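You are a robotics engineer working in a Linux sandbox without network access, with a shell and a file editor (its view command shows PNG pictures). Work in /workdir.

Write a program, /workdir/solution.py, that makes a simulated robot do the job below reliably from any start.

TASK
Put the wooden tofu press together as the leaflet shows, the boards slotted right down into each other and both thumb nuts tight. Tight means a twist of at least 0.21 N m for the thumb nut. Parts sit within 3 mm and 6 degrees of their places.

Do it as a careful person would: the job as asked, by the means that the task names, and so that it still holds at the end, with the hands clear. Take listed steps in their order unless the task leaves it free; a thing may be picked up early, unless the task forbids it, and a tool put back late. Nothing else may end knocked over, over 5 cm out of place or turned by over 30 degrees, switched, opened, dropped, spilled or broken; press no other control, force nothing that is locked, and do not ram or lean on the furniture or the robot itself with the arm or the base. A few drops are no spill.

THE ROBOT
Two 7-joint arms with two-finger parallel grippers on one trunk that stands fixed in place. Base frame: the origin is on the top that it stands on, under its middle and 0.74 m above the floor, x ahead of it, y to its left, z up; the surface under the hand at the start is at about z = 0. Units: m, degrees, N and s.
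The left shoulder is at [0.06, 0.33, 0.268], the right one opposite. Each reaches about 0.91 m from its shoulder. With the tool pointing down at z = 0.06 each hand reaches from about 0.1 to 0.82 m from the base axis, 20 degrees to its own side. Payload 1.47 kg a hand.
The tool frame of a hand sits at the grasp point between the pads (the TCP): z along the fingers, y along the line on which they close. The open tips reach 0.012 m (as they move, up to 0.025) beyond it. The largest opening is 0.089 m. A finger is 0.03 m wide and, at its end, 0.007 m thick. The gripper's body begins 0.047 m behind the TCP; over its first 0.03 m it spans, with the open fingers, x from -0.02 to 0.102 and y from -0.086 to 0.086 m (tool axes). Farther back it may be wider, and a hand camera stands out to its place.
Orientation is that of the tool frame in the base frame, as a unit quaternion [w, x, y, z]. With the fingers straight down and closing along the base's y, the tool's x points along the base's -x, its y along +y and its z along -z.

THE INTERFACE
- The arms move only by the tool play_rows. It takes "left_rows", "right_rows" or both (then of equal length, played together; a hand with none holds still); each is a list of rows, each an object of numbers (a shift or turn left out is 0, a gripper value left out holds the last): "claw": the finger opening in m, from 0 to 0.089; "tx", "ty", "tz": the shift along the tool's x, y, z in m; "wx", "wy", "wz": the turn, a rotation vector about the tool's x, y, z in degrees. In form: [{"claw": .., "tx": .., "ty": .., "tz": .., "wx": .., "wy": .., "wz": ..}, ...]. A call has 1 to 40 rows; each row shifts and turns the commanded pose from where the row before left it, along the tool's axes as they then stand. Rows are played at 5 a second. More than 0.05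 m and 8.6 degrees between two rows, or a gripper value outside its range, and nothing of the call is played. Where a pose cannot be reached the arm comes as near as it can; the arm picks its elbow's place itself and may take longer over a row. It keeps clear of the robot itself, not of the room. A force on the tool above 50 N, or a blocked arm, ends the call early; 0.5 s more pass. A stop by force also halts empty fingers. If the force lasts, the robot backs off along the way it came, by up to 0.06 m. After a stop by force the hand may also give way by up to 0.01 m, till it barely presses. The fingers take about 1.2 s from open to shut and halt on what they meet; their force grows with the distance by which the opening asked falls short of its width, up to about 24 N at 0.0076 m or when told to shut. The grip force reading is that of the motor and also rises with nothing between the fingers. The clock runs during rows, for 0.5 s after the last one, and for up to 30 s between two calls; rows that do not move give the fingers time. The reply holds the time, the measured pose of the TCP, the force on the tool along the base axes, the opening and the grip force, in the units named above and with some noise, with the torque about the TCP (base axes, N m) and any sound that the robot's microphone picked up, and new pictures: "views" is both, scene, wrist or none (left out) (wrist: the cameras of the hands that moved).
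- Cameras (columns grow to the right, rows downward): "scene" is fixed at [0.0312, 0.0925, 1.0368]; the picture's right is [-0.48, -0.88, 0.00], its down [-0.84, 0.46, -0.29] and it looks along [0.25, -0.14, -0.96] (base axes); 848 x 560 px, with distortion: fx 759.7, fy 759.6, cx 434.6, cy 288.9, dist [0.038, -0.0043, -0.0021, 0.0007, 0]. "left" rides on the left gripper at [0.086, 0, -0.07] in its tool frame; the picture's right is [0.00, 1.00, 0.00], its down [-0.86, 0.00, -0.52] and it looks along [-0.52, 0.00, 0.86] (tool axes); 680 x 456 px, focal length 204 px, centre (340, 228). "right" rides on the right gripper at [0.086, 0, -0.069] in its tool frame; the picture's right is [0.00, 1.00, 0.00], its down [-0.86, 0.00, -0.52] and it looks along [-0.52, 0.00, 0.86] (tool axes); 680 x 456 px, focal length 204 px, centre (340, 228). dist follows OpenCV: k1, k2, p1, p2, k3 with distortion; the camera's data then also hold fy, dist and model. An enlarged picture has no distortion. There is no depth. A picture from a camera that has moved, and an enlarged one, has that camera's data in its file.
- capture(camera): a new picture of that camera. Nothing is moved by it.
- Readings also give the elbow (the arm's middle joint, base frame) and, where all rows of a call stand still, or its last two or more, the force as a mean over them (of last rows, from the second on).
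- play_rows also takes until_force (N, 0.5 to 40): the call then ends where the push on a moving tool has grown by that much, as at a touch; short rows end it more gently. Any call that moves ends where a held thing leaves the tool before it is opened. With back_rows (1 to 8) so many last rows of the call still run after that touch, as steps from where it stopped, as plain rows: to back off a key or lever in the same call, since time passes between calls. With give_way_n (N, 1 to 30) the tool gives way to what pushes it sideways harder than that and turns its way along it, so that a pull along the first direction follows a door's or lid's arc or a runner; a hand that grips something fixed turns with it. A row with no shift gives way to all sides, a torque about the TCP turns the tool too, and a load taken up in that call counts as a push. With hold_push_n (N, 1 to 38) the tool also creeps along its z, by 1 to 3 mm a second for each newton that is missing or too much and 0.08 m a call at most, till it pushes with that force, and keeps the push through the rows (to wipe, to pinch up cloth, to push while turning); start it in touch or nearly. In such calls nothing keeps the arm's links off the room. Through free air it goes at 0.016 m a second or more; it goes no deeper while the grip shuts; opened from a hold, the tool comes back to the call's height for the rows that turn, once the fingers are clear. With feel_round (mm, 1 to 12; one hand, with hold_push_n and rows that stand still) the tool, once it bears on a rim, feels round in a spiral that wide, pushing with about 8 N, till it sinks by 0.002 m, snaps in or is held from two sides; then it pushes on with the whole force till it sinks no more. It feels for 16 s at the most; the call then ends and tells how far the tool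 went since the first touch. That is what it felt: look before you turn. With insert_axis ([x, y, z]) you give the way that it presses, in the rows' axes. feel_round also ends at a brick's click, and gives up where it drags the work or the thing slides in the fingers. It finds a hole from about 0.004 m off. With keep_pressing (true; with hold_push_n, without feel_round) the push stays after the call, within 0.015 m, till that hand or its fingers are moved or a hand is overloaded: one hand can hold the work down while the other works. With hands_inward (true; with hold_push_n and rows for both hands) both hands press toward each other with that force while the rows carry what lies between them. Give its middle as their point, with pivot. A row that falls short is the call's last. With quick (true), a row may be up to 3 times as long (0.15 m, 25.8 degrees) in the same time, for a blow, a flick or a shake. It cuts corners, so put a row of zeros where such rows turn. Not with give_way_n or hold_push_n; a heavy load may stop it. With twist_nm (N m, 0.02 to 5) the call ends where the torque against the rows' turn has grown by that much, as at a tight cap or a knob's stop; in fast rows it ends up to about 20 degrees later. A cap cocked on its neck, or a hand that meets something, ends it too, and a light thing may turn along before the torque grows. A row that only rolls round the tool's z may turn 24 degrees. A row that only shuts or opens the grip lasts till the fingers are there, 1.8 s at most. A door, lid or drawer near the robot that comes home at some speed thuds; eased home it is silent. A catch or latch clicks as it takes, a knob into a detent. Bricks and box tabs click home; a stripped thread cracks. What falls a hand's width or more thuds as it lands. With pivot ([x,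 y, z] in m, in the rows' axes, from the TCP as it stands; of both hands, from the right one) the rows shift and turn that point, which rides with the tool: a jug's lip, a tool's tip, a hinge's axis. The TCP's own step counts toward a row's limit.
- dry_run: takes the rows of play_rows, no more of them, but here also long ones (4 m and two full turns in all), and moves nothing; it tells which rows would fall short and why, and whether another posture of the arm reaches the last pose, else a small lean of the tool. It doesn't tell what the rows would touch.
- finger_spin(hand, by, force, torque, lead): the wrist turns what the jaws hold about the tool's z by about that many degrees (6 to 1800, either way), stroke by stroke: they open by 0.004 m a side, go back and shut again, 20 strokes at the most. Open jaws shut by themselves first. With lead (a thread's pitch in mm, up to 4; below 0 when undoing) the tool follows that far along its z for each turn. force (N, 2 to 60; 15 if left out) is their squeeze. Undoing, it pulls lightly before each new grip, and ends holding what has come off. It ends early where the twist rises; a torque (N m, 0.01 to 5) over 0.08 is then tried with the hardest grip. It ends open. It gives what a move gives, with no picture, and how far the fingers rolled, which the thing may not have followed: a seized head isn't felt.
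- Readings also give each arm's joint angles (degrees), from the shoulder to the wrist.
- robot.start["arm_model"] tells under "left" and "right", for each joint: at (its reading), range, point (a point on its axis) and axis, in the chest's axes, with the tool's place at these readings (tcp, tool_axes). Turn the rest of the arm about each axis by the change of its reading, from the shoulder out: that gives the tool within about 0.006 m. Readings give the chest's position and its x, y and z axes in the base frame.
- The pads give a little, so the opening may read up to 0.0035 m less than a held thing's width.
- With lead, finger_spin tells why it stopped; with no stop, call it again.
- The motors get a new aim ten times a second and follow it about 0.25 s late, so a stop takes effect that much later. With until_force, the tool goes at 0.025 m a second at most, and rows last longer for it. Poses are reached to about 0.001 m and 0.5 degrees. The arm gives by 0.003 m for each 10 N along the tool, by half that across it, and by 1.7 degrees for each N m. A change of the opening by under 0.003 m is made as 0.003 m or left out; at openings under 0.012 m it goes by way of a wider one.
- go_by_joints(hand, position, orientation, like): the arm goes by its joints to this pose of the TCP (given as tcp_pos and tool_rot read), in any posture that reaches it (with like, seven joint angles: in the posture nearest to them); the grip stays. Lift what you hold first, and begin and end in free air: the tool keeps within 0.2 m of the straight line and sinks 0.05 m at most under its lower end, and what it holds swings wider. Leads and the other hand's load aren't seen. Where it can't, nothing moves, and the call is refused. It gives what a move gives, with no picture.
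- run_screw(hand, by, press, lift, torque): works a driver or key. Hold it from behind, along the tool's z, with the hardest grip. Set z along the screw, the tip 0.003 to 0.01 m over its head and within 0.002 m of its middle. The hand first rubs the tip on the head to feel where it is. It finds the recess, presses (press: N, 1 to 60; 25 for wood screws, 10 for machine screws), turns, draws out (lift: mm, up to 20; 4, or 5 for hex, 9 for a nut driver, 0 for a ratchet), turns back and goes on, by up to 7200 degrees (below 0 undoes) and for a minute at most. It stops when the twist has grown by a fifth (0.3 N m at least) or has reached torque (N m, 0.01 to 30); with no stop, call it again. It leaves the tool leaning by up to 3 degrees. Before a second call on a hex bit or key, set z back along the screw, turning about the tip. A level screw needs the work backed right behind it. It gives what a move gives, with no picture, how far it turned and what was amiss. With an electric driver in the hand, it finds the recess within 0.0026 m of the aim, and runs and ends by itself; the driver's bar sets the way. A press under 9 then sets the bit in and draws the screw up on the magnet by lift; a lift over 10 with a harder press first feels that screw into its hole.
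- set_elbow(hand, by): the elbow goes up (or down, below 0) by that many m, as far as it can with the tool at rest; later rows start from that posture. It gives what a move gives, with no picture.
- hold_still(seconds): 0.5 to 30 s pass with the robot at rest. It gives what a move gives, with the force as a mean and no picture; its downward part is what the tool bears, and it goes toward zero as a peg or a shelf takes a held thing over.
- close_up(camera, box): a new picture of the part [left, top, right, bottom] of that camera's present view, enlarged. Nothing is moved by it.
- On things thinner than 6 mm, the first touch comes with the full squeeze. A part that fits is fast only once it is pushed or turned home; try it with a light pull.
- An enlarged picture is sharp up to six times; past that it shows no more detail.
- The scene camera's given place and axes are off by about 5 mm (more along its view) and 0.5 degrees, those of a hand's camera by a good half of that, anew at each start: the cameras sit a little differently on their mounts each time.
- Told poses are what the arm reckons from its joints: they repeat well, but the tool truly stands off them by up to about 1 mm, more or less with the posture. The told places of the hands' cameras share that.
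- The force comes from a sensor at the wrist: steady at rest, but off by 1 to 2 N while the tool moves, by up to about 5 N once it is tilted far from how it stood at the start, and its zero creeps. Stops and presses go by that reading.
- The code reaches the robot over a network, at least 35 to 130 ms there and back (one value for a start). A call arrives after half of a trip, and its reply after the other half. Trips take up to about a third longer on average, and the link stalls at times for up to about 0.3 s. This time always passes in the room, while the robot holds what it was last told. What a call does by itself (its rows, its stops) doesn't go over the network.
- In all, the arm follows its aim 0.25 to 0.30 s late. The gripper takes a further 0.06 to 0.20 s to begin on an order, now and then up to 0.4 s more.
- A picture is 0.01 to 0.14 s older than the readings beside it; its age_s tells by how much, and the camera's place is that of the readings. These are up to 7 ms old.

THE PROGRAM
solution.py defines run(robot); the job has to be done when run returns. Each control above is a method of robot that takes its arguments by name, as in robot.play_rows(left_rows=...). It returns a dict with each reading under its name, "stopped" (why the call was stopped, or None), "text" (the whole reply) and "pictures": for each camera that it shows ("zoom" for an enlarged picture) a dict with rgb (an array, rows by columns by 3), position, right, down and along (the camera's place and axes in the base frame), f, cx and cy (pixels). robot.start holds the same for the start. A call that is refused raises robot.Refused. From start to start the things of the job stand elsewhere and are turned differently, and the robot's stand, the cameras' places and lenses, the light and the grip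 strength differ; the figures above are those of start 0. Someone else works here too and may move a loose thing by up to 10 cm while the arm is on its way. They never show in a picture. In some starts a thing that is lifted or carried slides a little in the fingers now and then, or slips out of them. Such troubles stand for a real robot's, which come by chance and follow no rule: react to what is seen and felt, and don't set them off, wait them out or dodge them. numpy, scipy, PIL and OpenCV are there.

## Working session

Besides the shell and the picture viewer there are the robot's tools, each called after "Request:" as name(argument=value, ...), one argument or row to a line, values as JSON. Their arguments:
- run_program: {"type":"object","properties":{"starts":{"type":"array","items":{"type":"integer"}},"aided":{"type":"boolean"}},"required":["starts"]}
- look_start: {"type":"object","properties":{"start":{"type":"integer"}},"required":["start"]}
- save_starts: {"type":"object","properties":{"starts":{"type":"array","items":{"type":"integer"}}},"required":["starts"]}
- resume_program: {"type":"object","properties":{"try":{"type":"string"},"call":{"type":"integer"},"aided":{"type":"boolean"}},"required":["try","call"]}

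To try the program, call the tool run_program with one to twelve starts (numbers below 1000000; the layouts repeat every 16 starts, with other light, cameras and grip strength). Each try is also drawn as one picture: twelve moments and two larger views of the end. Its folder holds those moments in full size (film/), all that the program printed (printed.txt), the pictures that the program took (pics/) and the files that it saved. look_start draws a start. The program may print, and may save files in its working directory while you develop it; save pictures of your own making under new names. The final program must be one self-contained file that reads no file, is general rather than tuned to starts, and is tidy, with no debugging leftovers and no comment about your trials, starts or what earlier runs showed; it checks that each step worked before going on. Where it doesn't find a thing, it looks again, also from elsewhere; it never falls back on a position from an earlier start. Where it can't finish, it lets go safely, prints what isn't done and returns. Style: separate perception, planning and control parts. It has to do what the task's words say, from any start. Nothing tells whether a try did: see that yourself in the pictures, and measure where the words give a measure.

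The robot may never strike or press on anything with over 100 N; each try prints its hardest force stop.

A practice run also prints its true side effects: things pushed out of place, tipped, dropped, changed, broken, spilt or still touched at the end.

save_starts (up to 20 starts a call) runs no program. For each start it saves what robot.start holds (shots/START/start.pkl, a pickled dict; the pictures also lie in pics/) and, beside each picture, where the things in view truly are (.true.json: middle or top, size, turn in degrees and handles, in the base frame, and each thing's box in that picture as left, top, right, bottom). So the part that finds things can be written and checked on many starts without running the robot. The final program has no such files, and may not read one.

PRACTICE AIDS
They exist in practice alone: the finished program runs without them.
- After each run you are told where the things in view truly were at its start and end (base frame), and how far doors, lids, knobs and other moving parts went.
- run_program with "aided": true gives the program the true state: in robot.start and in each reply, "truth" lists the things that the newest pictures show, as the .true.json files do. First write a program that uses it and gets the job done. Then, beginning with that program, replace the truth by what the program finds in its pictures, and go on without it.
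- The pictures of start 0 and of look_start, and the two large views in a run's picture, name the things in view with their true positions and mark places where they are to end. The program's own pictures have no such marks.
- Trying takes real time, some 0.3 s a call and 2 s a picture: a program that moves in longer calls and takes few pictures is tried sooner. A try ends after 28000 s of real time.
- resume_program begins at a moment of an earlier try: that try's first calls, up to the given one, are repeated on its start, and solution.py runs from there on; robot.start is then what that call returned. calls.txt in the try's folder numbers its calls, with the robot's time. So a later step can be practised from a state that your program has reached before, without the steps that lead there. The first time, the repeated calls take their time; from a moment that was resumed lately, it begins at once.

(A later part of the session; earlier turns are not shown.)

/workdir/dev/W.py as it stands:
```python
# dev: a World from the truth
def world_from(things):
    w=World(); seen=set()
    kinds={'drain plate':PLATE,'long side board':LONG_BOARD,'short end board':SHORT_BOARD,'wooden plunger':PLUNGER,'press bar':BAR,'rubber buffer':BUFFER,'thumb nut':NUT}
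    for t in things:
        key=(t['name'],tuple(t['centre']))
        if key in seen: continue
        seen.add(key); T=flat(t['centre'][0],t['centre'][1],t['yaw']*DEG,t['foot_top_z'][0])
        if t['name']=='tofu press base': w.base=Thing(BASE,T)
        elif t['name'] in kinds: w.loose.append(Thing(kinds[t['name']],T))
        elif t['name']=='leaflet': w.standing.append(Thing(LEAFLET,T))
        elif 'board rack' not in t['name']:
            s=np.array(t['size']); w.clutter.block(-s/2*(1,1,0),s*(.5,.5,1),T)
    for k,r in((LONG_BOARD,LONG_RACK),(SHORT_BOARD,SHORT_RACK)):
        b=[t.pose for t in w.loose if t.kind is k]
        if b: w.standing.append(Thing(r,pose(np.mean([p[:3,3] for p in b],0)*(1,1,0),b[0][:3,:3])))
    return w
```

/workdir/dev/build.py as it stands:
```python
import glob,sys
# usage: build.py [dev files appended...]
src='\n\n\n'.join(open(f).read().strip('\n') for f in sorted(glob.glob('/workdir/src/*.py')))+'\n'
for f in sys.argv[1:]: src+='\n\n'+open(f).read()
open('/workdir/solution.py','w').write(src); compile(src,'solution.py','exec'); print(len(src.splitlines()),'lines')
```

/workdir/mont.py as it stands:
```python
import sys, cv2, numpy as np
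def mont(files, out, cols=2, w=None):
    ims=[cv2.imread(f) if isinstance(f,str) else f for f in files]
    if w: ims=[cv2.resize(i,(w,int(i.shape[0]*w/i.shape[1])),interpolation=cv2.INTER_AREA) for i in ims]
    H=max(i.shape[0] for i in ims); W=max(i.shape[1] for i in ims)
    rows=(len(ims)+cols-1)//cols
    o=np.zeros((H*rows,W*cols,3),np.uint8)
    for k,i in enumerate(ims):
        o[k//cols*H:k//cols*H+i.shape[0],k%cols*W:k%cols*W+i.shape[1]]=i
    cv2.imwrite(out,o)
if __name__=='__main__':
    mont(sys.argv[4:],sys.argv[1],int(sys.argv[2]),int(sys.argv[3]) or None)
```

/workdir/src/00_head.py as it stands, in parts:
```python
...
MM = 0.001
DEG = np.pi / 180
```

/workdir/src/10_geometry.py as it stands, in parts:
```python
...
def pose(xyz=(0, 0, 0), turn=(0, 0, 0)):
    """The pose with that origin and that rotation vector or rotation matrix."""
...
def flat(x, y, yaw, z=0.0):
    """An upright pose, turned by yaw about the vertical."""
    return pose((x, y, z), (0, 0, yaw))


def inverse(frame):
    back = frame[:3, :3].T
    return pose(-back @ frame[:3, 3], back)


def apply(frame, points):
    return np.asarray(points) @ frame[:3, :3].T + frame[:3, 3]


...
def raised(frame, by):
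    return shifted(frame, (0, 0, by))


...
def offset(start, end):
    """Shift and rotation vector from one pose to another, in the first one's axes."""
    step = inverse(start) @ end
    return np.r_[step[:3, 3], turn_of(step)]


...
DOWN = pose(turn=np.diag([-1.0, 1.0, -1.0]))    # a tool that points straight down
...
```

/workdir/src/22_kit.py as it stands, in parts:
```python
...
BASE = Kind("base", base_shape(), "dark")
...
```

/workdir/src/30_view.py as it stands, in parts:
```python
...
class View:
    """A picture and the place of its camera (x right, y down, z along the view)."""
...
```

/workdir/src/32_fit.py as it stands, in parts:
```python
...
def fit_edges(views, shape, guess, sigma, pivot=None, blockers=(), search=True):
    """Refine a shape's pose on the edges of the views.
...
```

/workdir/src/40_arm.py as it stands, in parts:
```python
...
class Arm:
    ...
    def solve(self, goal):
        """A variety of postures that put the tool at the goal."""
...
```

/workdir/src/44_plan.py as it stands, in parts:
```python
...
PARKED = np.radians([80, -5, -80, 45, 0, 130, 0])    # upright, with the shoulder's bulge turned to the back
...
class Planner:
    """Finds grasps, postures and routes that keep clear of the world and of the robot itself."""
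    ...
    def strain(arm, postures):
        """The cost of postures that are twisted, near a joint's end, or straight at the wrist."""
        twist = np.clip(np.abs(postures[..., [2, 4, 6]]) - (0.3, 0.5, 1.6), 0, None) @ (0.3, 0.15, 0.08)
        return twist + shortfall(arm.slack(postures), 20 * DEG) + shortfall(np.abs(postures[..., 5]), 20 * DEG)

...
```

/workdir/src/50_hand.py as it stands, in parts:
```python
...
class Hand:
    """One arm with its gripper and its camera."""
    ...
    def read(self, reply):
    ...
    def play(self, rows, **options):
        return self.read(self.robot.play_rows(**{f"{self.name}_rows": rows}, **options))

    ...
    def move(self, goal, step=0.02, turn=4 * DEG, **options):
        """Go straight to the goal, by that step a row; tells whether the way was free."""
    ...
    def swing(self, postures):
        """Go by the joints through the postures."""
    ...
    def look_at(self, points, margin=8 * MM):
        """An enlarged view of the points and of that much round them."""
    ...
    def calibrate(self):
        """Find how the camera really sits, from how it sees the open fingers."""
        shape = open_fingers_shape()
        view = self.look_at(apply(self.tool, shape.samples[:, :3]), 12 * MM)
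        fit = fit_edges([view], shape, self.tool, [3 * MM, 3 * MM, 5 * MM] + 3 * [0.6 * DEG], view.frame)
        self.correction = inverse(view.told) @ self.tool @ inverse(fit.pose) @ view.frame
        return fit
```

```bash
cd /workdir/runs/013_start0; cat printed.txt | head -30; ls; cd /workdir; python3 mont.py pics/a.png 2 0 runs/013_start0/d00[0-4]*.png runs/013_start0/d01[01]*.png
```

```text
cal left 1.0 [-0.79  1.02 -5.08  0.06  0.14  0.27]
cal right 0.9958677685950413 [ 1.12  1.76 -9.26  0.03 -0.08 -0.12]
== 0 drain plate right cost 1.3
SWING None [ 32.71   8.03 -20.08   0.23   2.57  -9.69 100.48]
source 1.00 189 [-0.61  0.66  0.76  0.    0.    0.44] [0.13 0.05 0.19 0.   0.   0.09]
at grip True [-0.39  0.18 -0.45  0.15 -0.19 -0.14] [0.3 0.2 0.3]
gripped 0.0573 23.3 [0.1 0.2 0.5] [-0.4   0.18 -0.65  0.15 -0.19 -0.14]
lifted 0.0573 None
SWING None [-13.13  -0.13  12.99   0.06   0.68  -0.11  -0.74]
 held 0.71 227 [ 0.64 -0.11 -0.2  -0.08  0.02 -0.2 ] base 0.84 462 [-0.62 -0.05  1.21  0.1  -0.07 -0.23]
 err [ 0.18  0.45 13.47 -0.05 -0.1   0.2 ]
 held 0.70 224 [ 0.05 -0.04  0.08 -0.03 -0.09 -0.06] base 0.85 416 [ 0.4   0.15  0.16  0.03 -0.04 -0.  ]
 err [-0.45  0.67  0.61 -0.16  0.03  0.12]
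 held 0.68 215 [ 0.01 -0.02 -0.    0.02  0.03 -0.01] base 0.85 430 [ 0.02  0.11 -0.06  0.03 -0.05  0.04]
 err [ 0.21 -0.7  -0.45  0.33 -0.12 -0.43]
 held 0.71 227 [-0.05  0.01 -0.03  0.01  0.05 -0.01] base 0.85 413 [ 0.04 -0.15  0.07  0.04 -0.06 -0.01]
 err [ 0.06 -0.21  0.17 -0.13  0.01  0.06]
down False stopped in row 10 (right hand): the force on the tool changed by as much as was asked; the commanded pose now lies on the row's line, as far along as the tool got [-1.11  0.25  0.35  0.02 -0.16 -0.07] [0.  0.1 0.7] 0.0573
after: base [-0.22  0.14 -0.13  0.12 -0.08 -0.04] part 1.00 [-1.02  0.09  0.66  0.03 -0.09  0.12]
== 1 long board right cost 1.2
source 0.90 159 [ 0.15  0.98  0.21  0.    0.   -0.06] [0.21 0.07 0.63 0.   0.   0.09]
at grip True [-0.03 -0.41 -0.61 -0.18  0.05  0.3 ] [ 0.  -0.1  0.1]
gripped 0.0081 23.5 [0.1 0.4 0.2] [-0.04 -0.51 -0.61 -0.06  0.05  0.3 ]
lifted 0.0081 None
 held 0.91 267 [-0.22  0.26 -0.97 -0.01  0.09 -0.17] base 0.95 563 [-0.04  0.06  0.15  0.02 -0.05  0.04]
 err [ 1.54  1.34 14.55 -0.24 -0.27  0.05]
 held 0.94 275 [ 0.15  0.09 -0.72 -0.06 -0.25 -0.1 ] base 0.93 502 [-0.04 -0.28  0.56  0.02 -0.04 -0.  ]
 err [-0.79 -0.74 -1.17 -0.15  0.52 -0.06]
 held 0.93 273 [-0.01  0.01 -0.08  0.03 -0.04 -0.04] base 0.92 511 [ 0.13 -0.3   0.01  0.02 -0.05  0.02]
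 err [ 0.07  0.53 -0.38  0.19 -0.08 -0.1 ]
calls.txt
d000_src.png
d001_place.png
d002_place.png
d003_place.png
d004_place.png
d005_place.png
d006_place.png
d007_place.png
d008_place.png
d009_after.png
d010_after.png
d011_src.png
d012_place.png
d013_place.png
d014_place.png
d015_place.png
d016_place.png
d017_place.png
d018_place.png
d019_place.png
d020_after.png
d021_after.png
d022_src.png
d023_place.png
d024_place.png
d025_place.png
d026_place.png
d027_place.png
d028_place.png
d029_place.png
d030_place.png
d031_after.png
d032_after.png
film
film.png
pics
printed.txt
solution.py
```

View /workdir/runs/013_start0/film.png

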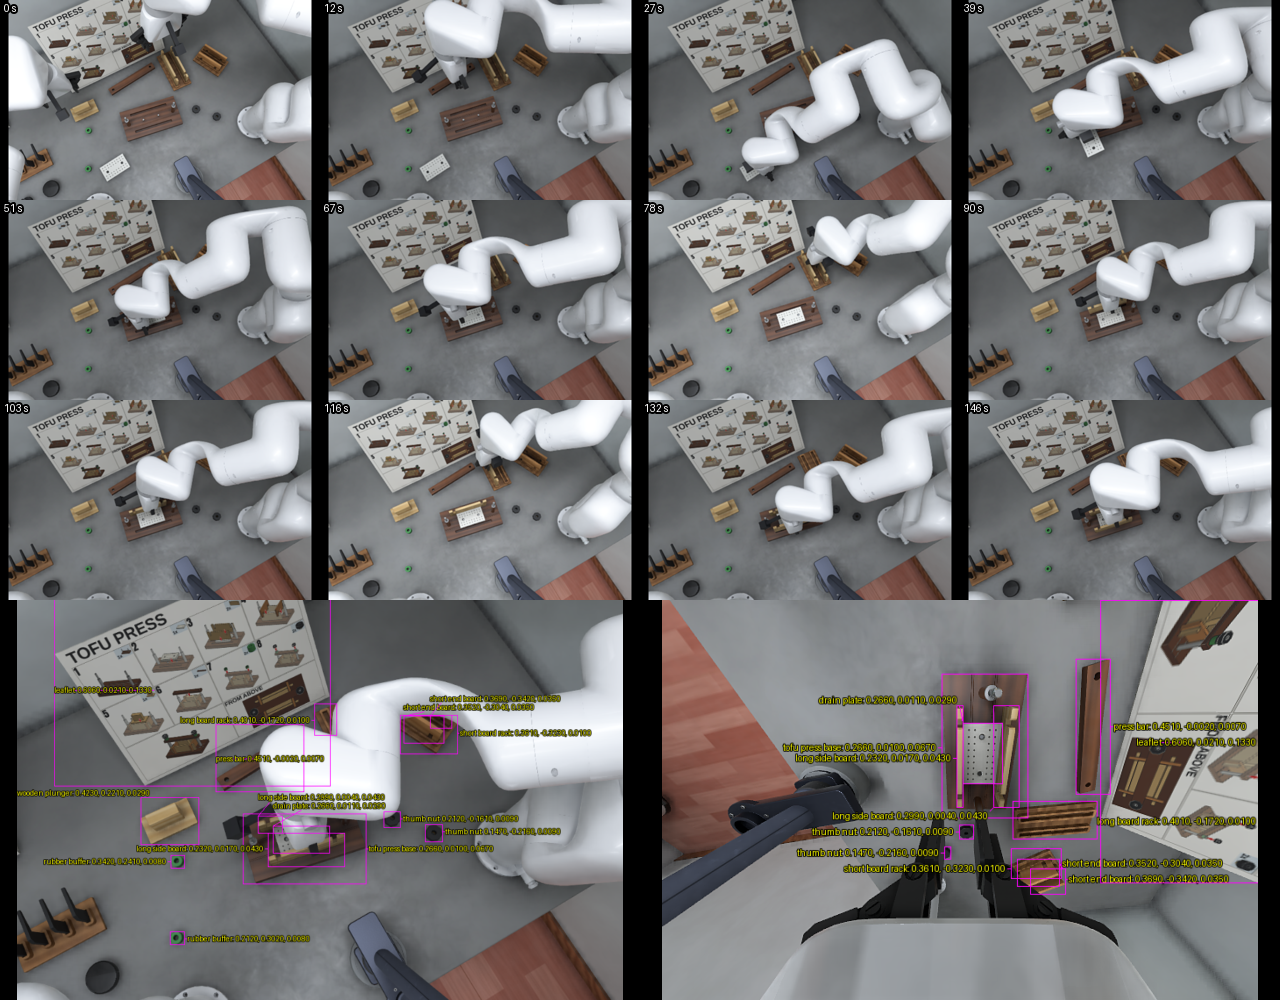

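```bash
cd /workdir; head -c 3000 runs/013_start0/calls.txt; cat > dev/x2.py <<'EOF'
import json,pickle,time
np.set_printoptions(precision=2,suppress=True,linewidth=200)
exec(open('/workdir/dev/W.py').read())
def mmdeg(v): return np.r_[v[:3]/MM,v[3:]/DEG]
def truth(i):
    d={}
    for c in ['scene','left','right']:
        for t in json.load(open(f'/workdir/shots/{i%16}/pics/000_{c}.true.json'))['things']: d[(t['name'],tuple(t['centre']))]=t
    return list(d.values())
def run(robot):
    world=world_from(truth(0)); hands=[Hand(robot,h) for h in('left','right')]
    L,h=hands; h.calibrate()
    L.swing([np.r_[PARKED[:6],L.posture[6]]])
    G=flat(.266,.01,79*DEG,.16)@DOWN
    if G[1,0]<0: G=G@flat(0,0,np.pi)
    q=h.arm.solve(raised(G,.1)); q=q[Planner.strain(h.arm,q).argmin()]
    print('swing',h.swing([q]),np.degrees(q),np.degrees(h.posture))
    h.move(G)
    base=[world.base.pose]
    def look(tag):
        t=h.tool.copy(); v=h.look_at(apply(world.base.pose,BASE.corners))
        f=fit_edges([v],BASE.shape,base[0],[2*MM,2*MM,1*MM,.1*DEG,.1*DEG,.7*DEG],None,[h.blocker],search=len(base)==1)
        if len(base)==1: base[:]=[f.pose,f.pose]
        print('%-10s'%tag,'read',mmdeg(offset(G,t)),'cam',mmdeg(offset(G,h.tool)),'true',mmdeg(offset(G,base[0]@inverse(f.pose)@h.tool)),np.degrees(h.posture))
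    look('first'); look('again'); h.play([{}]*3); look('still'); h.read(robot.hold_still(seconds=2)); look('hold')
    for k in range(3): h.play([{}]); look('zero')
    for ax in('tx','ty'):
        for d in(.3,.3,.3,-.3,-.3,-.3,1,-1):
            h.play([{ax:d*MM},{},{}]); look('%s %.1f'%(ax,d))
    for d in (-20,-20,20,20):
        h.play([{'tz':d*MM/10}]*10+[{},{}]); look('tz %d'%d)
    for k in range(5): h.play([{'tz':4*MM}]*2); look('tz 8')
    print(h.play([{}])['text'])
EOF
python3 dev/build.py dev/x2.py
```

```text
1 0.1 s close_up
2 0.2 s close_up
3 5.2 s go_by_joints
4 6.9 s go_by_joints
5 8.1 s play_rows
6 9.9 s go_by_joints
7 11.7 s go_by_joints
8 13.5 s go_by_joints
9 15.3 s go_by_joints
10 20.9 s play_rows
11 21.0 s close_up
12 22.2 s play_rows
13 25.6 s play_rows
14 27.4 s play_rows
15 29.2 s play_rows
16 30.2 s play_rows
17 31.8 s play_rows
18 33.6 s play_rows
19 35.8 s play_rows
20 37.5 s go_by_joints
21 39.3 s go_by_joints
22 40.9 s go_by_joints
23 42.6 s go_by_joints
24 45.0 s play_rows
25 45.1 s close_up
26 45.1 s close_up
27 46.7 s play_rows
28 46.8 s close_up
29 46.9 s close_up
30 48.2 s play_rows
31 48.3 s close_up
32 48.4 s close_up
33 49.8 s play_rows
34 49.8 s close_up
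35 49.9 s close_up
36 51.3 s play_rows
37 53.9 s play_rows
38 55.1 s play_rows
39 57.4 s play_rows
40 57.4 s close_up
41 57.5 s close_up
42 60.1 s play_rows
43 67.0 s play_rows
44 69.0 s go_by_joints
45 71.0 s play_rows
46 71.0 s close_up
47 72.3 s play_rows
48 75.8 s play_rows
49 77.6 s play_rows
50 78.8 s play_rows
51 79.8 s play_rows
52 81.4 s play_rows
53 83.2 s play_rows
54 85.2 s play_rows
55 87.1 s go_by_joints
56 89.5 s play_rows
57 89.6 s close_up
58 89.7 s close_up
59 91.3 s play_rows
60 91.3 s close_up
61 91.4 s close_up
62 92.8 s play_rows
63 92.9 s close_up
64 92.9 s close_up
65 94.3 s play_rows
66 94.4 s close_up
67 94.5 s close_up
68 95.8 s play_rows
69 99.2 s play_rows
70 100.4 s play_rows
71 103.1 s play_rows
72 103.2 s close_up
73 103.3 s close_up
74 105.7 s play_rows
75 106.8 s play_rows
76 108.3 s go_by_joints
77 109.7 s go_by_joints
78 111.7 s play_rows
79 111.7 s close_up
80 113.0 s play_rows
81 116.4 s play_rows
82 118.2 s play_rows
83 119.6 s play_rows
84 120.6 s play_rows
85 122.2 s play_rows
86 124.0 s play_rows
87 126.0 s play_rows
88 127.8 s go_by_joints
89 130.2 s play_rows
90 130.3 s close_up
91 130.3 s close_up
92 131.9 s play_rows
93 132.0 s close_up
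94 132.1 s close_up
95 133.4 s play_rows
96 133.5 s close_up
97 133.6 s close_up
98 135.0 s play_rows
99 135.0 s close_up
100 135.1 s close_up
101 136.5 s play_rows
102 139.5 s play_rows
103 140.7 s play_rows
104 143.5 s play_rows
105 143.5 s close_up
106 143.6 s close_up
107 146.0 s play_rows
1173 lines
```

Request:
run_program(
  starts=[0],
  aided=true,
)

```text
start 0: the program ran to its end; ended at 56 s after 69 calls; force stops 0; side effects: none; picture: runs/014_start0/film.png
truly, at the start (base frame, m): tofu press base middle [0.266, 0.01, 0.067], turned 79.0 degrees; drain plate middle [0.169, 0.215, 0.006], turned -87.0 degrees; long side board middle [0.403, -0.149, 0.04], turned 176.0 degrees; short end board middle [0.352, -0.304, 0.035], turned -156.0 degrees; long side board middle [0.4, -0.191, 0.04], turned 176.0 degrees; short end board middle [0.369, -0.342, 0.035], turned -156.0 degrees; wooden plunger middle [0.423, 0.221, 0.029], turned -93.0 degrees; press bar middle [0.451, -0.002, 0.007], turned 95.0 degrees; rubber buffer middle [0.342, 0.241, 0.008], turned 53.0 degrees; rubber buffer middle [0.212, 0.302, 0.008], turned 35.0 degrees; thumb nut middle [0.212, -0.161, 0.009], turned 72.0 degrees; thumb nut middle [0.147, -0.216, 0.009], turned 69.0 degrees; iron pot prong middle [0.345, 0.425, 0.044], turned -180.0 degrees; iron pot prong middle [0.345, 0.465, 0.044], turned -180.0 degrees; leaflet middle [0.606, 0.021, 0.133], turned -91.0 degrees; long board rack middle [0.402, -0.17, 0.01], turned -94.0 degrees
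truly, at the end (base frame, m): tofu press base middle [0.266, 0.01, 0.067], turned 79.0 degrees; drain plate middle [0.169, 0.215, 0.006], turned -87.0 degrees; long side board middle [0.403, -0.149, 0.04], turned 176.0 degrees; short end board middle [0.352, -0.304, 0.035], turned -156.0 degrees; long side board middle [0.4, -0.191, 0.04], turned 176.0 degrees; short end board middle [0.369, -0.342, 0.035], turned -156.0 degrees; wooden plunger middle [0.423, 0.221, 0.029], turned -93.0 degrees; press bar middle [0.451, -0.002, 0.007], turned 95.0 degrees; rubber buffer middle [0.342, 0.241, 0.008], turned 53.0 degrees; rubber buffer middle [0.212, 0.302, 0.008], turned 35.0 degrees; thumb nut middle [0.212, -0.161, 0.009], turned 72.0 degrees; thumb nut middle [0.147, -0.216, 0.009], turned 69.0 degrees; long board rack middle [0.402, -0.17, 0.01], turned -94.0 degrees; leaflet middle [0.606, 0.021, 0.133], turned -91.0 degrees; short board rack middle [0.361, -0.323, 0.01], turned -66.0 degrees; iron pot prong middle [0.345, 0.425, 0.044], turned -180.0 degrees
0.22   0.51 -21.36   0.    -0.11  -0.15] true [ -0.14   0.64 -21.09  -0.04  -0.14  -0.18] [ 43.9 -10.7  14.5 136.2   3.1  54.2 -22.8]
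tz -20     read [  0.86  -0.27 -41.3   -0.09  -0.07  -0.13] cam [  0.07   0.33 -41.44   0.01  -0.09  -0.14] true [  0.22   0.74 -41.4   -0.03  -0.13  -0.18] [ 43.9 -12.2  14.4 134.1   3.4  57.8 -23. ]
tz 20      read [  0.79  -0.15 -21.    -0.09  -0.07  -0.13] cam [  0.17   0.45 -21.07  -0.01  -0.11  -0.15] true [  0.13   0.68 -20.89  -0.04  -0.16  -0.17] [ 43.8 -10.6  14.7 136.2   3.1  54.2 -22.8]
tz 20      read [ 0.49 -0.1  -0.7  -0.09 -0.07 -0.13] cam [-0.12  0.5  -0.66  0.01 -0.11 -0.16] true [-0.16  0.63 -0.56 -0.02 -0.16 -0.16] [ 43.7  -8.8  14.9 138.1   2.8  50.5 -22.5]
tz 8       read [ 0.53  0.1   7.3  -0.09 -0.07 -0.13] cam [-0.03  0.66  7.28  0.04 -0.15 -0.17] true [-0.09  0.73  7.43 -0.   -0.16 -0.2 ] [ 43.6  -8.   15.1 138.6   2.6  49.1 -22.3]
tz 8       read [ 0.29 -0.06 14.9  -0.09 -0.07 -0.13] cam [-0.36  0.65 14.77  0.01 -0.16 -0.17] true [-0.22  0.62 14.94 -0.02 -0.18 -0.18] [ 43.6  -7.2  15.2 139.2   2.4  47.8 -22.1]
tz 8       read [ 0.31  0.04 23.6  -0.09 -0.07 -0.13] cam [-0.43  0.65 23.6   0.02 -0.13 -0.17] true [-0.33  0.67 23.62 -0.   -0.18 -0.19] [ 43.5  -6.3  15.3 139.9   2.1  46.2 -21.9]
tz 8       read [ 0.29 -0.06 30.8  -0.09 -0.07 -0.13] cam [-0.22  0.6  31.02  0.02 -0.12 -0.16] true [-0.22  0.65 30.96 -0.01 -0.16 -0.17] [ 43.4  -5.4  15.4 140.4   1.8  44.8 -21.7]
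tz 8       read [ 0.22  0.06 39.   -0.09 -0.07 -0.13] cam [-0.43  0.64 39.    0.03 -0.13 -0.17] true [-0.41  0.65 39.06  0.01 -0.17 -0.19] [ 43.4  -4.4  15.5 141.    1.5  43.3 -21.5]
time_s: 56.1
left_tcp_pos: [0.3917, 0.3606, 0.6222]
left_tool_rot: [0.041, -0.203, 0.977, -0.053]
left_force: [-0.1, 0.1, -0.5]
left_mean force: [-0.17, 0.17, -0.48]
left_wrist_torque: [-0.03, -0.03, 0.01]
left_gripper_width: 0.0888
left_gripper_force: 0.1
left_joint angles: [79.8, -3.7, -82.7, 44.7, 2.1, 130.2, -158.1]
left_elbow: [0.1089, 0.351, 0.5609]
right_tcp_pos: [0.2662, 0.0102, 0.1213]
right_tool_rot: [0.001, 0.771, 0.637, 0.0]
right_force: [0.2, -0.1, 0.2]
right_mean force: [0.06, 0.02, 0.28]
right_wrist_torque: [0.02, 0.02, 0.01]
right_gripper_width: 0.0888
right_gripper_force: 0.1
right_joint angles: [43.4, -4.5, 15.5, 141.0, 1.5, 43.3, -21.5]
right_elbow: [0.071, -0.301, 0.564]
right joints allow a turn about the tool's z of: [200.0, -150.0]
chest position: [0.0, 0.0002, 0.268]
chest axes: [[1.0, 0.0, 0.0], [0.0, 1.0, 0.0], [0.0, 0.0, 1.0]]
```

```bash
cd /workdir; cat runs/014_start0/printed.txt | cut -c1-230
```

```text
swing True [ 44.74 -15.39  12.71 127.2    3.62  67.87 -23.33] [ 44.3 -15.4  13.2 127.3   3.6  67.8 -23.3]
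first      read [ 0.51  0.   -0.6  -0.09 -0.07 -0.13] cam [-0.08  0.81 -0.67  0.   -0.12 -0.17] true [-0.08  0.81 -0.67  0.   -0.12 -0.17] [ 44.   -8.8  14.6 138.    2.7  50.5 -22.4]
again      read [-0.08  0.81 -0.67  0.   -0.12 -0.17] cam [-0.07  0.81 -0.77 -0.   -0.11 -0.17] true [-0.07  0.69 -0.58 -0.03 -0.14 -0.17] [ 44.   -8.8  14.6 138.    2.7  50.5 -22.4]
still      read [ 0.63  0.08 -0.8  -0.09 -0.07 -0.13] cam [-0.06  0.82 -0.86 -0.01 -0.1  -0.17] true [ 0.06  0.71 -0.77 -0.04 -0.14 -0.16] [ 44.   -8.8  14.6 138.    2.7  50.6 -22.4]
hold       read [ 0.63  0.08 -0.8  -0.09 -0.07 -0.13] cam [-0.06  0.82 -0.86 -0.01 -0.11 -0.17] true [ 0.06  0.71 -0.77 -0.04 -0.14 -0.16] [ 44.   -8.8  14.6 138.    2.7  50.6 -22.4]
zero       read [ 0.63  0.08 -0.8  -0.09 -0.07 -0.13] cam [-0.06  0.82 -0.86 -0.01 -0.1  -0.17] true [ 0.07  0.72 -0.78 -0.04 -0.14 -0.16] [ 44.   -8.8  14.6 138.    2.7  50.6 -22.4]
zero       read [ 0.63  0.08 -0.8  -0.09 -0.07 -0.13] cam [-0.07  0.82 -0.86 -0.   -0.11 -0.17] true [ 0.06  0.7  -0.76 -0.04 -0.14 -0.16] [ 44.   -8.8  14.6 138.    2.7  50.6 -22.4]
zero       read [ 0.63  0.08 -0.8  -0.09 -0.07 -0.13] cam [-0.06  0.82 -0.86 -0.   -0.1  -0.17] true [ 0.06  0.71 -0.77 -0.03 -0.14 -0.16] [ 44.   -8.8  14.6 138.    2.7  50.6 -22.4]
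tx 0.3     read [ 0.63  0.08 -0.8  -0.09 -0.07 -0.13] cam [-0.06  0.82 -0.86 -0.01 -0.11 -0.17] true [ 0.06  0.71 -0.77 -0.04 -0.14 -0.16] [ 44.   -8.8  14.6 138.    2.7  50.6 -22.4]
tx 0.3     read [ 0.63  0.08 -0.8  -0.09 -0.07 -0.13] cam [-0.07  0.82 -0.86 -0.   -0.11 -0.17] true [ 0.06  0.71 -0.76 -0.04 -0.14 -0.16] [ 44.   -8.8  14.6 138.    2.7  50.6 -22.4]
tx 0.3     read [ 1.72  0.48 -0.6  -0.09 -0.07 -0.13] cam [ 1.01  0.97 -0.94  0.02 -0.09 -0.16] true [ 0.99  1.07 -0.68 -0.02 -0.11 -0.17] [ 44.   -8.6  14.7 137.8   2.6  50.5 -22.4]
tx -0.3    read [ 1.63  0.5  -0.6  -0.09 -0.07 -0.13] cam [ 1.01  0.97 -0.94  0.02 -0.1  -0.15] true [ 0.94  1.06 -0.68 -0.02 -0.11 -0.17] [ 44.   -8.6  14.7 137.8   2.7  50.5 -22.4]
tx -0.3    read [ 0.59 -0.11 -0.7  -0.09 -0.07 -0.13] cam [ 0.02  0.75 -0.67  0.   -0.11 -0.14] true [ 0.04  0.75 -0.67 -0.03 -0.15 -0.16] [ 44.   -8.8  14.6 138.    2.7  50.5 -22.4]
tx -0.3    read [ 0.69 -0.13 -0.7  -0.09 -0.07 -0.13] cam [ 0.03  0.75 -0.57  0.   -0.11 -0.14] true [ 0.03  0.73 -0.68 -0.03 -0.14 -0.18] [ 44.   -8.8  14.6 138.    2.7  50.5 -22.4]
tx 1.0     read [ 1.51  0.42 -0.8  -0.09 -0.07 -0.13] cam [ 1.19  0.85 -0.53  0.01 -0.09 -0.16] true [ 1.    1.08 -0.6  -0.03 -0.13 -0.16] [ 44.   -8.6  14.7 137.8   2.6  50.5 -22.4]
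tx -1.0    read [ 0.74  0.16 -0.5  -0.09 -0.07 -0.13] cam [ 0.13  0.75 -0.76  0.01 -0.11 -0.16] true [-0.01  0.76 -0.57 -0.03 -0.15 -0.17] [ 44.   -8.8  14.7 138.    2.7  50.5 -22.4]
ty 0.3     read [ 0.74  0.16 -0.5  -0.09 -0.07 -0.13] cam [ 0.13  0.75 -0.76  0.01 -0.11 -0.16] true [ 0.02  0.76 -0.58 -0.03 -0.15 -0.17] [ 44.   -8.8  14.7 138.    2.7  50.5 -22.4]
ty 0.3     read [ 0.74  0.16 -0.5  -0.09 -0.07 -0.13] cam [ 0.13  0.74 -0.76  0.01 -0.11 -0.16] true [ 0.01  0.76 -0.58 -0.03 -0.15 -0.17] [ 44.   -8.8  14.7 138.    2.7  50.5 -22.4]
ty 0.3     read [ 0.31  1.06 -0.4  -0.09 -0.07 -0.13] cam [-0.23  1.53 -0.57 -0.   -0.11 -0.15] true [-0.25  1.69 -0.52 -0.04 -0.14 -0.17] [ 43.9  -8.8  14.6 138.    2.7  50.5 -22.5]
ty -0.3    read [ 0.41  1.04 -0.5  -0.09 -0.07 -0.13] cam [-0.23  1.54 -0.56 -0.   -0.11 -0.15] true [-0.26  1.68 -0.51 -0.04 -0.15 -0.17] [ 43.9  -8.8  14.6 138.    2.7  50.5 -22.5]
ty -0.3    read [ 0.49 -0.1  -0.7  -0.09 -0.07 -0.13] cam [ 0.08  0.55 -0.57  0.02 -0.11 -0.16] true [-0.03  0.71 -0.39 -0.03 -0.13 -0.17] [ 44.   -8.8  14.7 138.    2.7  50.5 -22.4]
ty -0.3    read [ 0.49 -0.1  -0.7  -0.09 -0.07 -0.13] cam [ 0.08  0.55 -0.57  0.02 -0.11 -0.16] true [-0.01  0.74 -0.38 -0.02 -0.14 -0.16] [ 44.   -8.8  14.7 138.    2.7  50.5 -22.4]
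ty 1.0     read [ 0.29  0.96 -0.4  -0.09 -0.07 -0.13] cam [-0.27  1.73 -0.45  0.01 -0.1  -0.15] true [-0.27  1.68 -0.39 -0.02 -0.14 -0.16] [ 43.9  -8.8  14.6 138.    2.7  50.5 -22.5]
ty -1.0    read [ 0.67 -0.23 -1.4  -0.09 -0.07 -0.13] cam [ 0.08  0.87 -1.53  0.   -0.09 -0.15] true [ 0.    0.75 -1.36 -0.03 -0.12 -0.17] [ 43.9  -8.9  14.7 137.9   2.7  50.7 -22.4]
tz -20     read [  0.61  -0.02 -21.2   -0.09  -0.07  -0.13] cam [ -0.22   0.51 -21.36   0.    -0.11  -0.15] true [ -0.14   0.64 -21.09  -0.04  -0.14  -0.18] [ 43.9 -10.7  14.5 136.2   3.1  54.2 -22.8]
tz -20     read [  0.86  -0.27 -41.3   -0.09  -0.07  -0.13] cam [  0.07   0.33 -41.44   0.01  -0.09  -0.14] true [  0.22   0.74 -41.4   -0.03  -0.13  -0.18] [ 43.9 -12.2  14.4 134.1   3.4  57.8 -23. ]
tz 20      read [  0.79  -0.15 -21.    -0.09  -0.07  -0.13] cam [  0.17   0.45 -21.07  -0.01  -0.11  -0.15] true [  0.13   0.68 -20.89  -0.04  -0.16  -0.17] [ 43.8 -10.6  14.7 136.2   3.1  54.2 -22.8]
tz 20      read [ 0.49 -0.1  -0.7  -0.09 -0.07 -0.13] cam [-0.12  0.5  -0.66  0.01 -0.11 -0.16] true [-0.16  0.63 -0.56 -0.02 -0.16 -0.16] [ 43.7  -8.8  14.9 138.1   2.8  50.5 -22.5]
tz 8       read [ 0.53  0.1   7.3  -0.09 -0.07 -0.13] cam [-0.03  0.66  7.28  0.04 -0.15 -0.17] true [-0.09  0.73  7.43 -0.   -0.16 -0.2 ] [ 43.6  -8.   15.1 138.6   2.6  49.1 -22.3]
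tz 8       read [ 0.29 -0.06 14.9  -0.09 -0.07 -0.13] cam [-0.36  0.65 14.77  0.01 -0.16 -0.17] true [-0.22  0.62 14.94 -0.02 -0.18 -0.18] [ 43.6  -7.2  15.2 139.2   2.4  47.8 -22.1]
tz 8       read [ 0.31  0.04 23.6  -0.09 -0.07 -0.13] cam [-0.43  0.65 23.6   0.02 -0.13 -0.17] true [-0.33  0.67 23.62 -0.   -0.18 -0.19] [ 43.5  -6.3  15.3 139.9   2.1  46.2 -21.9]
tz 8       read [ 0.29 -0.06 30.8  -0.09 -0.07 -0.13] cam [-0.22  0.6  31.02  0.02 -0.12 -0.16] true [-0.22  0.65 30.96 -0.01 -0.16 -0.17] [ 43.4  -5.4  15.4 140.4   1.8  44.8 -21.7]
tz 8       read [ 0.22  0.06 39.   -0.09 -0.07 -0.13] cam [-0.43  0.64 39.    0.03 -0.13 -0.17] true [-0.41  0.65 39.06  0.01 -0.17 -0.19] [ 43.4  -4.4  15.5 141.    1.5  43.3 -21.5]
time_s: 56.1
left_tcp_pos: [0.3917, 0.3606, 0.6222]
left_tool_rot: [0.041, -0.203, 0.977, -0.053]
left_force: [-0.1, 0.1, -0.5]
left_mean force: [-0.17, 0.17, -0.48]
left_wrist_torque: [-0.03, -0.03, 0.01]
left_gripper_width: 0.0888
left_gripper_force: 0.1
left_joint angles: [79.8, -3.7, -82.7, 44.7, 2.1, 130.2, -158.1]
left_elbow: [0.1089, 0.351, 0.5609]
right_tcp_pos: [0.2662, 0.0102, 0.1213]
right_tool_rot: [0.001, 0.771, 0.637, 0.0]
right_force: [0.2, -0.1, 0.2]
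right_mean force: [0.06, 0.02, 0.28]
right_wrist_torque: [0.02, 0.02, 0.01]
right_gripper_width: 0.0888
right_gripper_force: 0.1
right_joint angles: [43.4, -4.5, 15.5, 141.0, 1.5, 43.3, -21.5]
right_elbow: [0.071, -0.301, 0.564]
right joints allow a turn about the tool's z of: [200.0, -150.0]
chest position: [0.0, 0.0002, 0.268]
chest axes: [[1.0, 0.0, 0.0], [0.0, 1.0, 0.0], [0.0, 0.0, 1.0]]
```

```bash
cd /workdir; cat > dev/t.py <<'EOF'
exec(open('dev/L.py').read())
for i in range(16):
    s=pickle.load(open(f'shots/{i}/start.pkl','rb'))
    o=[]
    for h in('left','right'):
        w,*xyz=s[h+'_tool_rot']; T=pose(s[h+'_tcp_pos'],Rotation.from_quat([*xyz,w]).as_matrix())
        M=inverse(T)@View(s['pictures'][h]).told
        o.append(np.r_[M[:3,3]*1e3,M[:3,2]])
    print(i,o)
for r in ('004_start0','006_start3','008_start0'):
  for p in pickle.load(open(f'runs/{r}/shots.pkl','rb'))[:14]:
    h=p['hand']
    if h=='scene': continue
    s=p['state']; w,*xyz=s[h+'_tool_rot']; T=pose(s[h+'_tcp_pos'],Rotation.from_quat([*xyz,w]).as_matrix())
    M=inverse(T)@View(p).told; print(r,h,p['name'],np.r_[M[:3,3]*1e3,M[:3,2]],T[:3,0],(View(p).told[:3,3]-apply(T,(.086,0,-.0695)))*1e3)
EOF
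python3 dev/t.py
```

```text
0 [array([ 86.3  ,   0.3  , -70.5  ,  -0.515,   0.   ,   0.857]), array([ 85.701,  -0.629, -69.   ,  -0.516,   0.   ,   0.857])]
1 [array([ 86.159,  -0.213, -70.572,  -0.516,   0.002,   0.857]), array([ 86.6  ,   0.5  , -69.8  ,  -0.516,  -0.   ,   0.857])]
2 [array([ 86.8  ,  -0.026, -70.4  ,  -0.518,  -0.   ,   0.855]), array([ 85.8  ,   0.063, -70.   ,  -0.517,   0.001,   0.856])]
3 [array([ 86.5  ,   0.1  , -70.3  ,  -0.517,   0.   ,   0.856]), array([ 85.941,  -0.128, -70.028,  -0.517,  -0.001,   0.856])]
4 [array([ 86.46 ,  -0.114, -70.373,  -0.516,  -0.001,   0.856]), array([ 85.9  ,   0.3  , -69.9  ,  -0.517,  -0.   ,   0.856])]
5 [array([ 86.   ,   0.   , -70.7  ,  -0.517,  -0.   ,   0.856]), array([ 86.5  ,   0.46 , -70.001,  -0.517,   0.001,   0.856])]
6 [array([ 86.1  ,   0.135, -70.3  ,  -0.518,  -0.   ,   0.855]), array([ 86.6  ,  -0.4  , -69.9  ,  -0.519,  -0.001,   0.855])]
7 [array([ 86.6  ,  -0.173, -70.4  ,  -0.518,   0.001,   0.855]), array([ 86.1  ,   0.5  , -69.8  ,  -0.518,   0.001,   0.856])]
8 [array([ 86.2  ,   0.   , -70.2  ,  -0.518,  -0.   ,   0.855]), array([ 86.4  ,  -0.3  , -69.9  ,  -0.518,  -0.   ,   0.856])]
9 [array([ 86.16 ,   0.486, -70.674,  -0.516,   0.003,   0.857]), array([ 86.5  ,  -0.9  , -69.9  ,  -0.517,   0.001,   0.856])]
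10 [array([ 86.7  ,   0.4  , -70.3  ,  -0.519,   0.   ,   0.855]), array([ 85.7  ,  -0.1  , -70.   ,  -0.518,   0.001,   0.855])]
11 [array([ 85.9  ,   0.013, -70.5  ,  -0.517,   0.001,   0.856]), array([ 86.739,   0.061, -69.527,  -0.518,   0.002,   0.855])]
12 [array([ 86.5  ,  -0.3  , -70.1  ,  -0.517,  -0.002,   0.856]), array([ 85.8  ,   0.1  , -70.   ,  -0.517,  -0.002,   0.856])]
13 [array([ 86.   ,   0.2  , -70.4  ,  -0.516,  -0.001,   0.856]), array([ 86.701,  -0.366, -69.599,  -0.517,   0.   ,   0.856])]
14 [array([ 86.259,   0.2  , -70.373,  -0.516,  -0.   ,   0.857]), array([ 86.361,  -0.313, -69.971,  -0.516,   0.001,   0.857])]
15 [array([ 86.601,  -0.154, -70.3  ,  -0.518,  -0.001,   0.855]), array([ 86.479,   0.545, -69.855,  -0.517,   0.001,   0.856])]
004_start0 right b0 [ 85.901  -0.566 -69.099  -0.515  -0.      0.857] [-1.    -0.002  0.   ] [ 0.1   -0.567 -0.4  ]
004_start0 right b0z [ 86.101  -0.466 -69.099  -0.516   0.001   0.857] [-1.    -0.002  0.   ] [-0.1   -0.467 -0.4  ]
004_start0 right fing [ 86.201  -0.366 -69.199  -0.516   0.001   0.857] [-1.    -0.002  0.   ] [-0.2   -0.367 -0.3  ]
004_start0 right b1z [ 85.176  -0.226 -69.06   -0.518  -0.002   0.855] [-0.183  0.983  0.003] [-0.072 -0.85  -0.442]
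004_start0 right post1 [ 85.158  -0.128 -69.26   -0.518  -0.001   0.856] [-0.183  0.983  0.003] [ 0.028 -0.85  -0.242]
004_start0 right b2z [ 86.293  -0.395 -68.889  -0.517  -0.      0.856] [-0.183 -0.983  0.001] [ 0.335 -0.361 -0.61 ]
004_start0 right b3z [ 85.985  -0.591 -69.124  -0.517  -0.002   0.856] [-0.939  0.004  0.343] [-0.117 -0.59  -0.358]
004_start0 right long0 [ 86.667  -0.743 -68.797  -0.516   0.001   0.856] [-0.338 -0.94   0.051] [ 0.447 -0.908 -0.684]
004_start0 right long1 [ 86.61   -0.287 -68.893  -0.518   0.001   0.855] [-0.372 -0.927  0.043] [ 0.019 -0.693 -0.586]
004_start0 right short0 [ 86.012  -0.212 -69.151  -0.515   0.001   0.857] [-0.377 -0.926  0.034] [ 0.181 -0.1   -0.352]
004_start0 right short1 [ 86.194   0.296 -69.059  -0.516  -0.001   0.857] [-0.388 -0.921  0.031] [-0.361 -0.073 -0.429]
004_start0 right nut [ 86.146  -0.262 -69.017  -0.516   0.002   0.857] [-0.412 -0.911  0.026] [ 0.165 -0.248 -0.484]
004_start0 left plunger0 [ 86.042   0.542 -70.727  -0.516  -0.001   0.857] [-1.    -0.     0.002] [-0.039  0.539  1.228]
004_start0 left plunger1 [ 86.58    0.043 -70.913  -0.516   0.001   0.856] [-0.498  0.867 -0.008] [-0.254  0.536  1.408]
006_start3 left base [ 86.8     0.495 -70.199  -0.515   0.      0.857] [-1.    -0.002 -0.   ] [-0.801  0.489  0.702]
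006_start3 left base [ 86.319   0.425 -70.488  -0.516  -0.001   0.857] [-0.642 -0.767  0.   ] [-0.527  0.026  0.99 ]
006_start3 left base [ 85.942   0.246 -70.61   -0.516   0.001   0.856] [ 0.17  -0.985  0.001] [-0.248  0.018  1.111]
006_start3 left fing [ 85.942   0.246 -70.61   -0.516   0.001   0.856] [ 0.17  -0.985  0.001] [-0.248  0.018  1.111]
006_start3 left base [ 85.819   0.026 -70.518  -0.517   0.001   0.856] [ 0.765 -0.645 -0.001] [-0.156  0.093  1.019]
006_start3 left fing [ 85.884   0.102 -70.519  -0.517   0.001   0.856] [ 0.765 -0.645 -0.001] [-0.156 -0.007  1.019]
006_start3 left base [ 86.2    -0.254 -70.4    -0.518   0.002   0.856] [ 1.    -0.002 -0.   ] [0.2   0.25  0.901]
006_start3 left base [ 86.001   0.2   -70.636  -0.518   0.002   0.855] [-0.    -1.     0.004] [-0.201  0.004  1.136]
006_start3 left fing [ 86.1     0.1   -70.536  -0.518   0.002   0.855] [-0.    -1.     0.004] [-0.101 -0.096  1.036]
006_start3 left base [ 86.613   0.288 -70.232  -0.517   0.002   0.856] [-0.892 -0.156  0.423] [-0.293  0.244  0.922]
006_start3 left base [ 86.473   0.165 -70.271  -0.516   0.      0.857] [-0.97  -0.169  0.176] [-0.353  0.107  0.842]
006_start3 right base [ 85.921  -0.65  -69.643  -0.515   0.002   0.857] [-1.     0.002 -0.004] [ 0.077 -0.65   0.145]
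006_start3 right base [ 85.55    0.264 -69.783  -0.516  -0.001   0.857] [-0.641  0.768 -0.004] [ 0.49  -0.175  0.285]
006_start3 right base [ 86.096   0.58  -69.61   -0.519  -0.      0.855] [ 0.173  0.985 -0.001] [ 0.588 -0.006  0.111]
008_start0 right m0 [ 85.937   0.749 -69.126  -0.519  -0.002   0.855] [1.    0.002 0.002] [-0.06  -0.75  -0.371]
008_start0 right m1 [ 85.725   0.296 -69.067  -0.522   0.      0.853] [ 0.908 -0.001 -0.42 ] [-0.431 -0.297 -0.277]
008_start0 right m2 [ 85.758   0.502 -69.944  -0.517  -0.003   0.856] [ 0.557 -0.32  -0.766] [-0.089 -0.527  0.471]
008_start0 right m3 [ 86.298  -0.19  -69.77   -0.518   0.001   0.855] [ 0.352 -0.614 -0.707] [ 0.364 -0.255 -0.019]
008_start0 left n0 [ 86.136   0.098 -70.659  -0.518  -0.003   0.856] [ 0.353  0.613 -0.707] [0.54  0.745 0.724]
008_start0 left l0 [ 85.667   0.202 -70.103  -0.516  -0.      0.857] [-0.906  0.002 -0.424] [0.047 0.202 0.688]
008_start0 left l1 [ 86.092   0.502 -70.49   -0.515  -0.002   0.857] [-0.744  0.517 -0.424] [-0.125  0.701  0.857]
008_start0 left l2 [ 85.632   0.414 -70.669  -0.516  -0.001   0.857] [-0.782 -0.457 -0.423] [-0.347  0.275  1.216]
```

```bash
cd /workdir; python3 mont.py pics/a.png 2 0 runs/013_start0/d007*.png runs/013_start0/d008*.png runs/013_start0/d011*.png runs/013_start0/d018*.png runs/013_start0/d019*.png runs/013_start0/d021*.png
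```

```text
(no output)
```

View /workdir/pics/a.png

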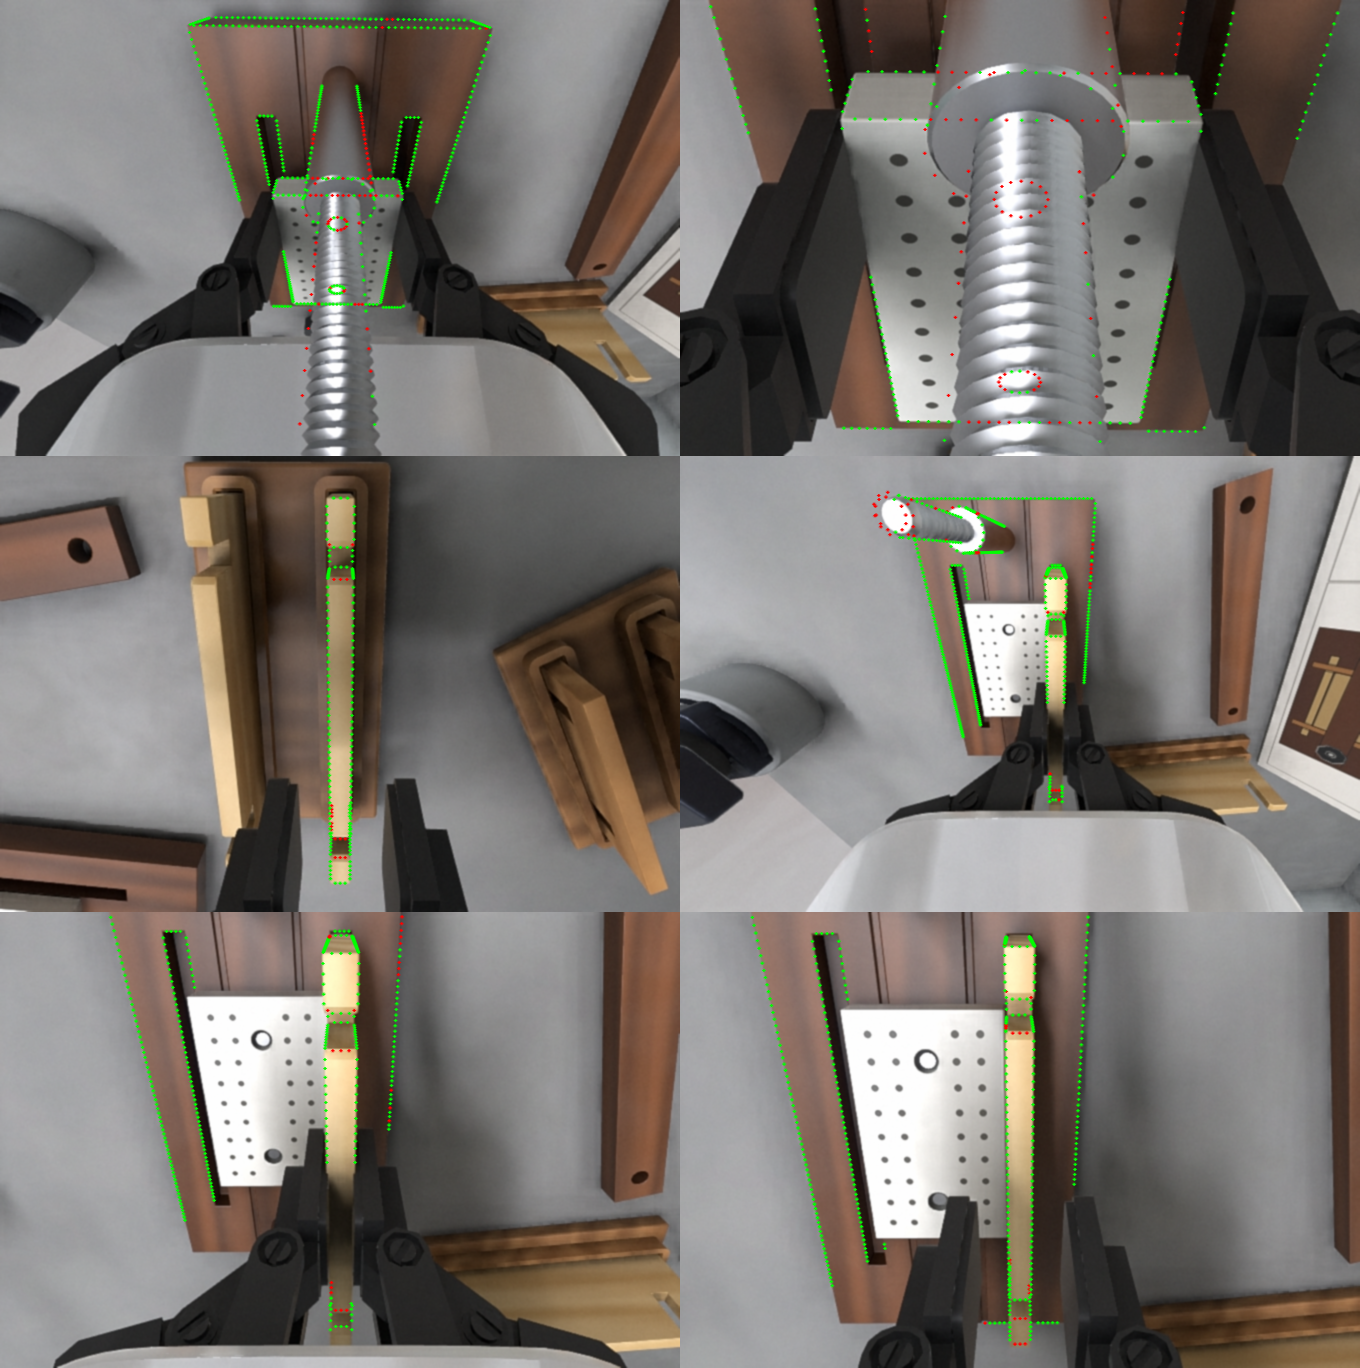

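```bash
cd /workdir; cat > dev/t.py <<'EOF'
exec(open('dev/L.py').read())
for r in ('004_start0','005_start0','007_start0','008_start0'):
    print(r,[(i,p['name'],round(p['f'])) for i,p in enumerate(pickle.load(open(f'runs/{r}/shots.pkl','rb')))])
EOF
python3 dev/t.py
```

```text
004_start0 [(0, 'b0', 204), (1, 'b0z', 407), (2, 'fing', 468), (3, 'b1z', 305), (4, 'post1', 814), (5, 'b2z', 305), (6, 'b3z', 407), (7, 'long0', 407), (8, 'long1', 407), (9, 'short0', 509), (10, 'short1', 509), (11, 'nut', 1222), (12, 'plunger0', 509), (13, 'plunger1', 509), (14, 'buffer', 1221), (15, 'plate', 611), (16, 'bar', 509)]
005_start0 [(0, 'yz0.089', 1903), (1, 'yz0.057', 1903), (2, 'yz0.02', 1903), (3, 'yz0.0', 1903), (4, 'xz0.089', 1903), (5, 'xz0.057', 1903), (6, 'xz0.02', 1903), (7, 'xz0.0', 1903), (8, 'long0', 407), (9, 'long1', 509), (10, 'short0', 509), (11, 'short1', 509), (12, 'nut', 1222), (13, 'post', 1018)]
007_start0 [(0, 'pl0', 407), (1, 'pl1', 407), (2, 'pl2', 407), (3, 'pl3', 407), (4, 'pl4', 407)]
008_start0 [(0, 'm0', 204), (1, 'm1', 204), (2, 'm2', 204), (3, 'm3', 204), (4, 'n0', 204), (5, 'l0', 204), (6, 'l1', 204), (7, 'l2', 204)]
```

```bash
cd /workdir; cat > dev/t.py <<'EOF'
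exec(open('dev/L.py').read())
S=pickle.load(open('runs/005_start0/shots.pkl','rb'))
mont([S[i]['rgb'][...,::-1] for i in (8,9,10,11,12,13)],'pics/a.png',2)
EOF
python3 dev/t.py
```

```text
(no output)
```

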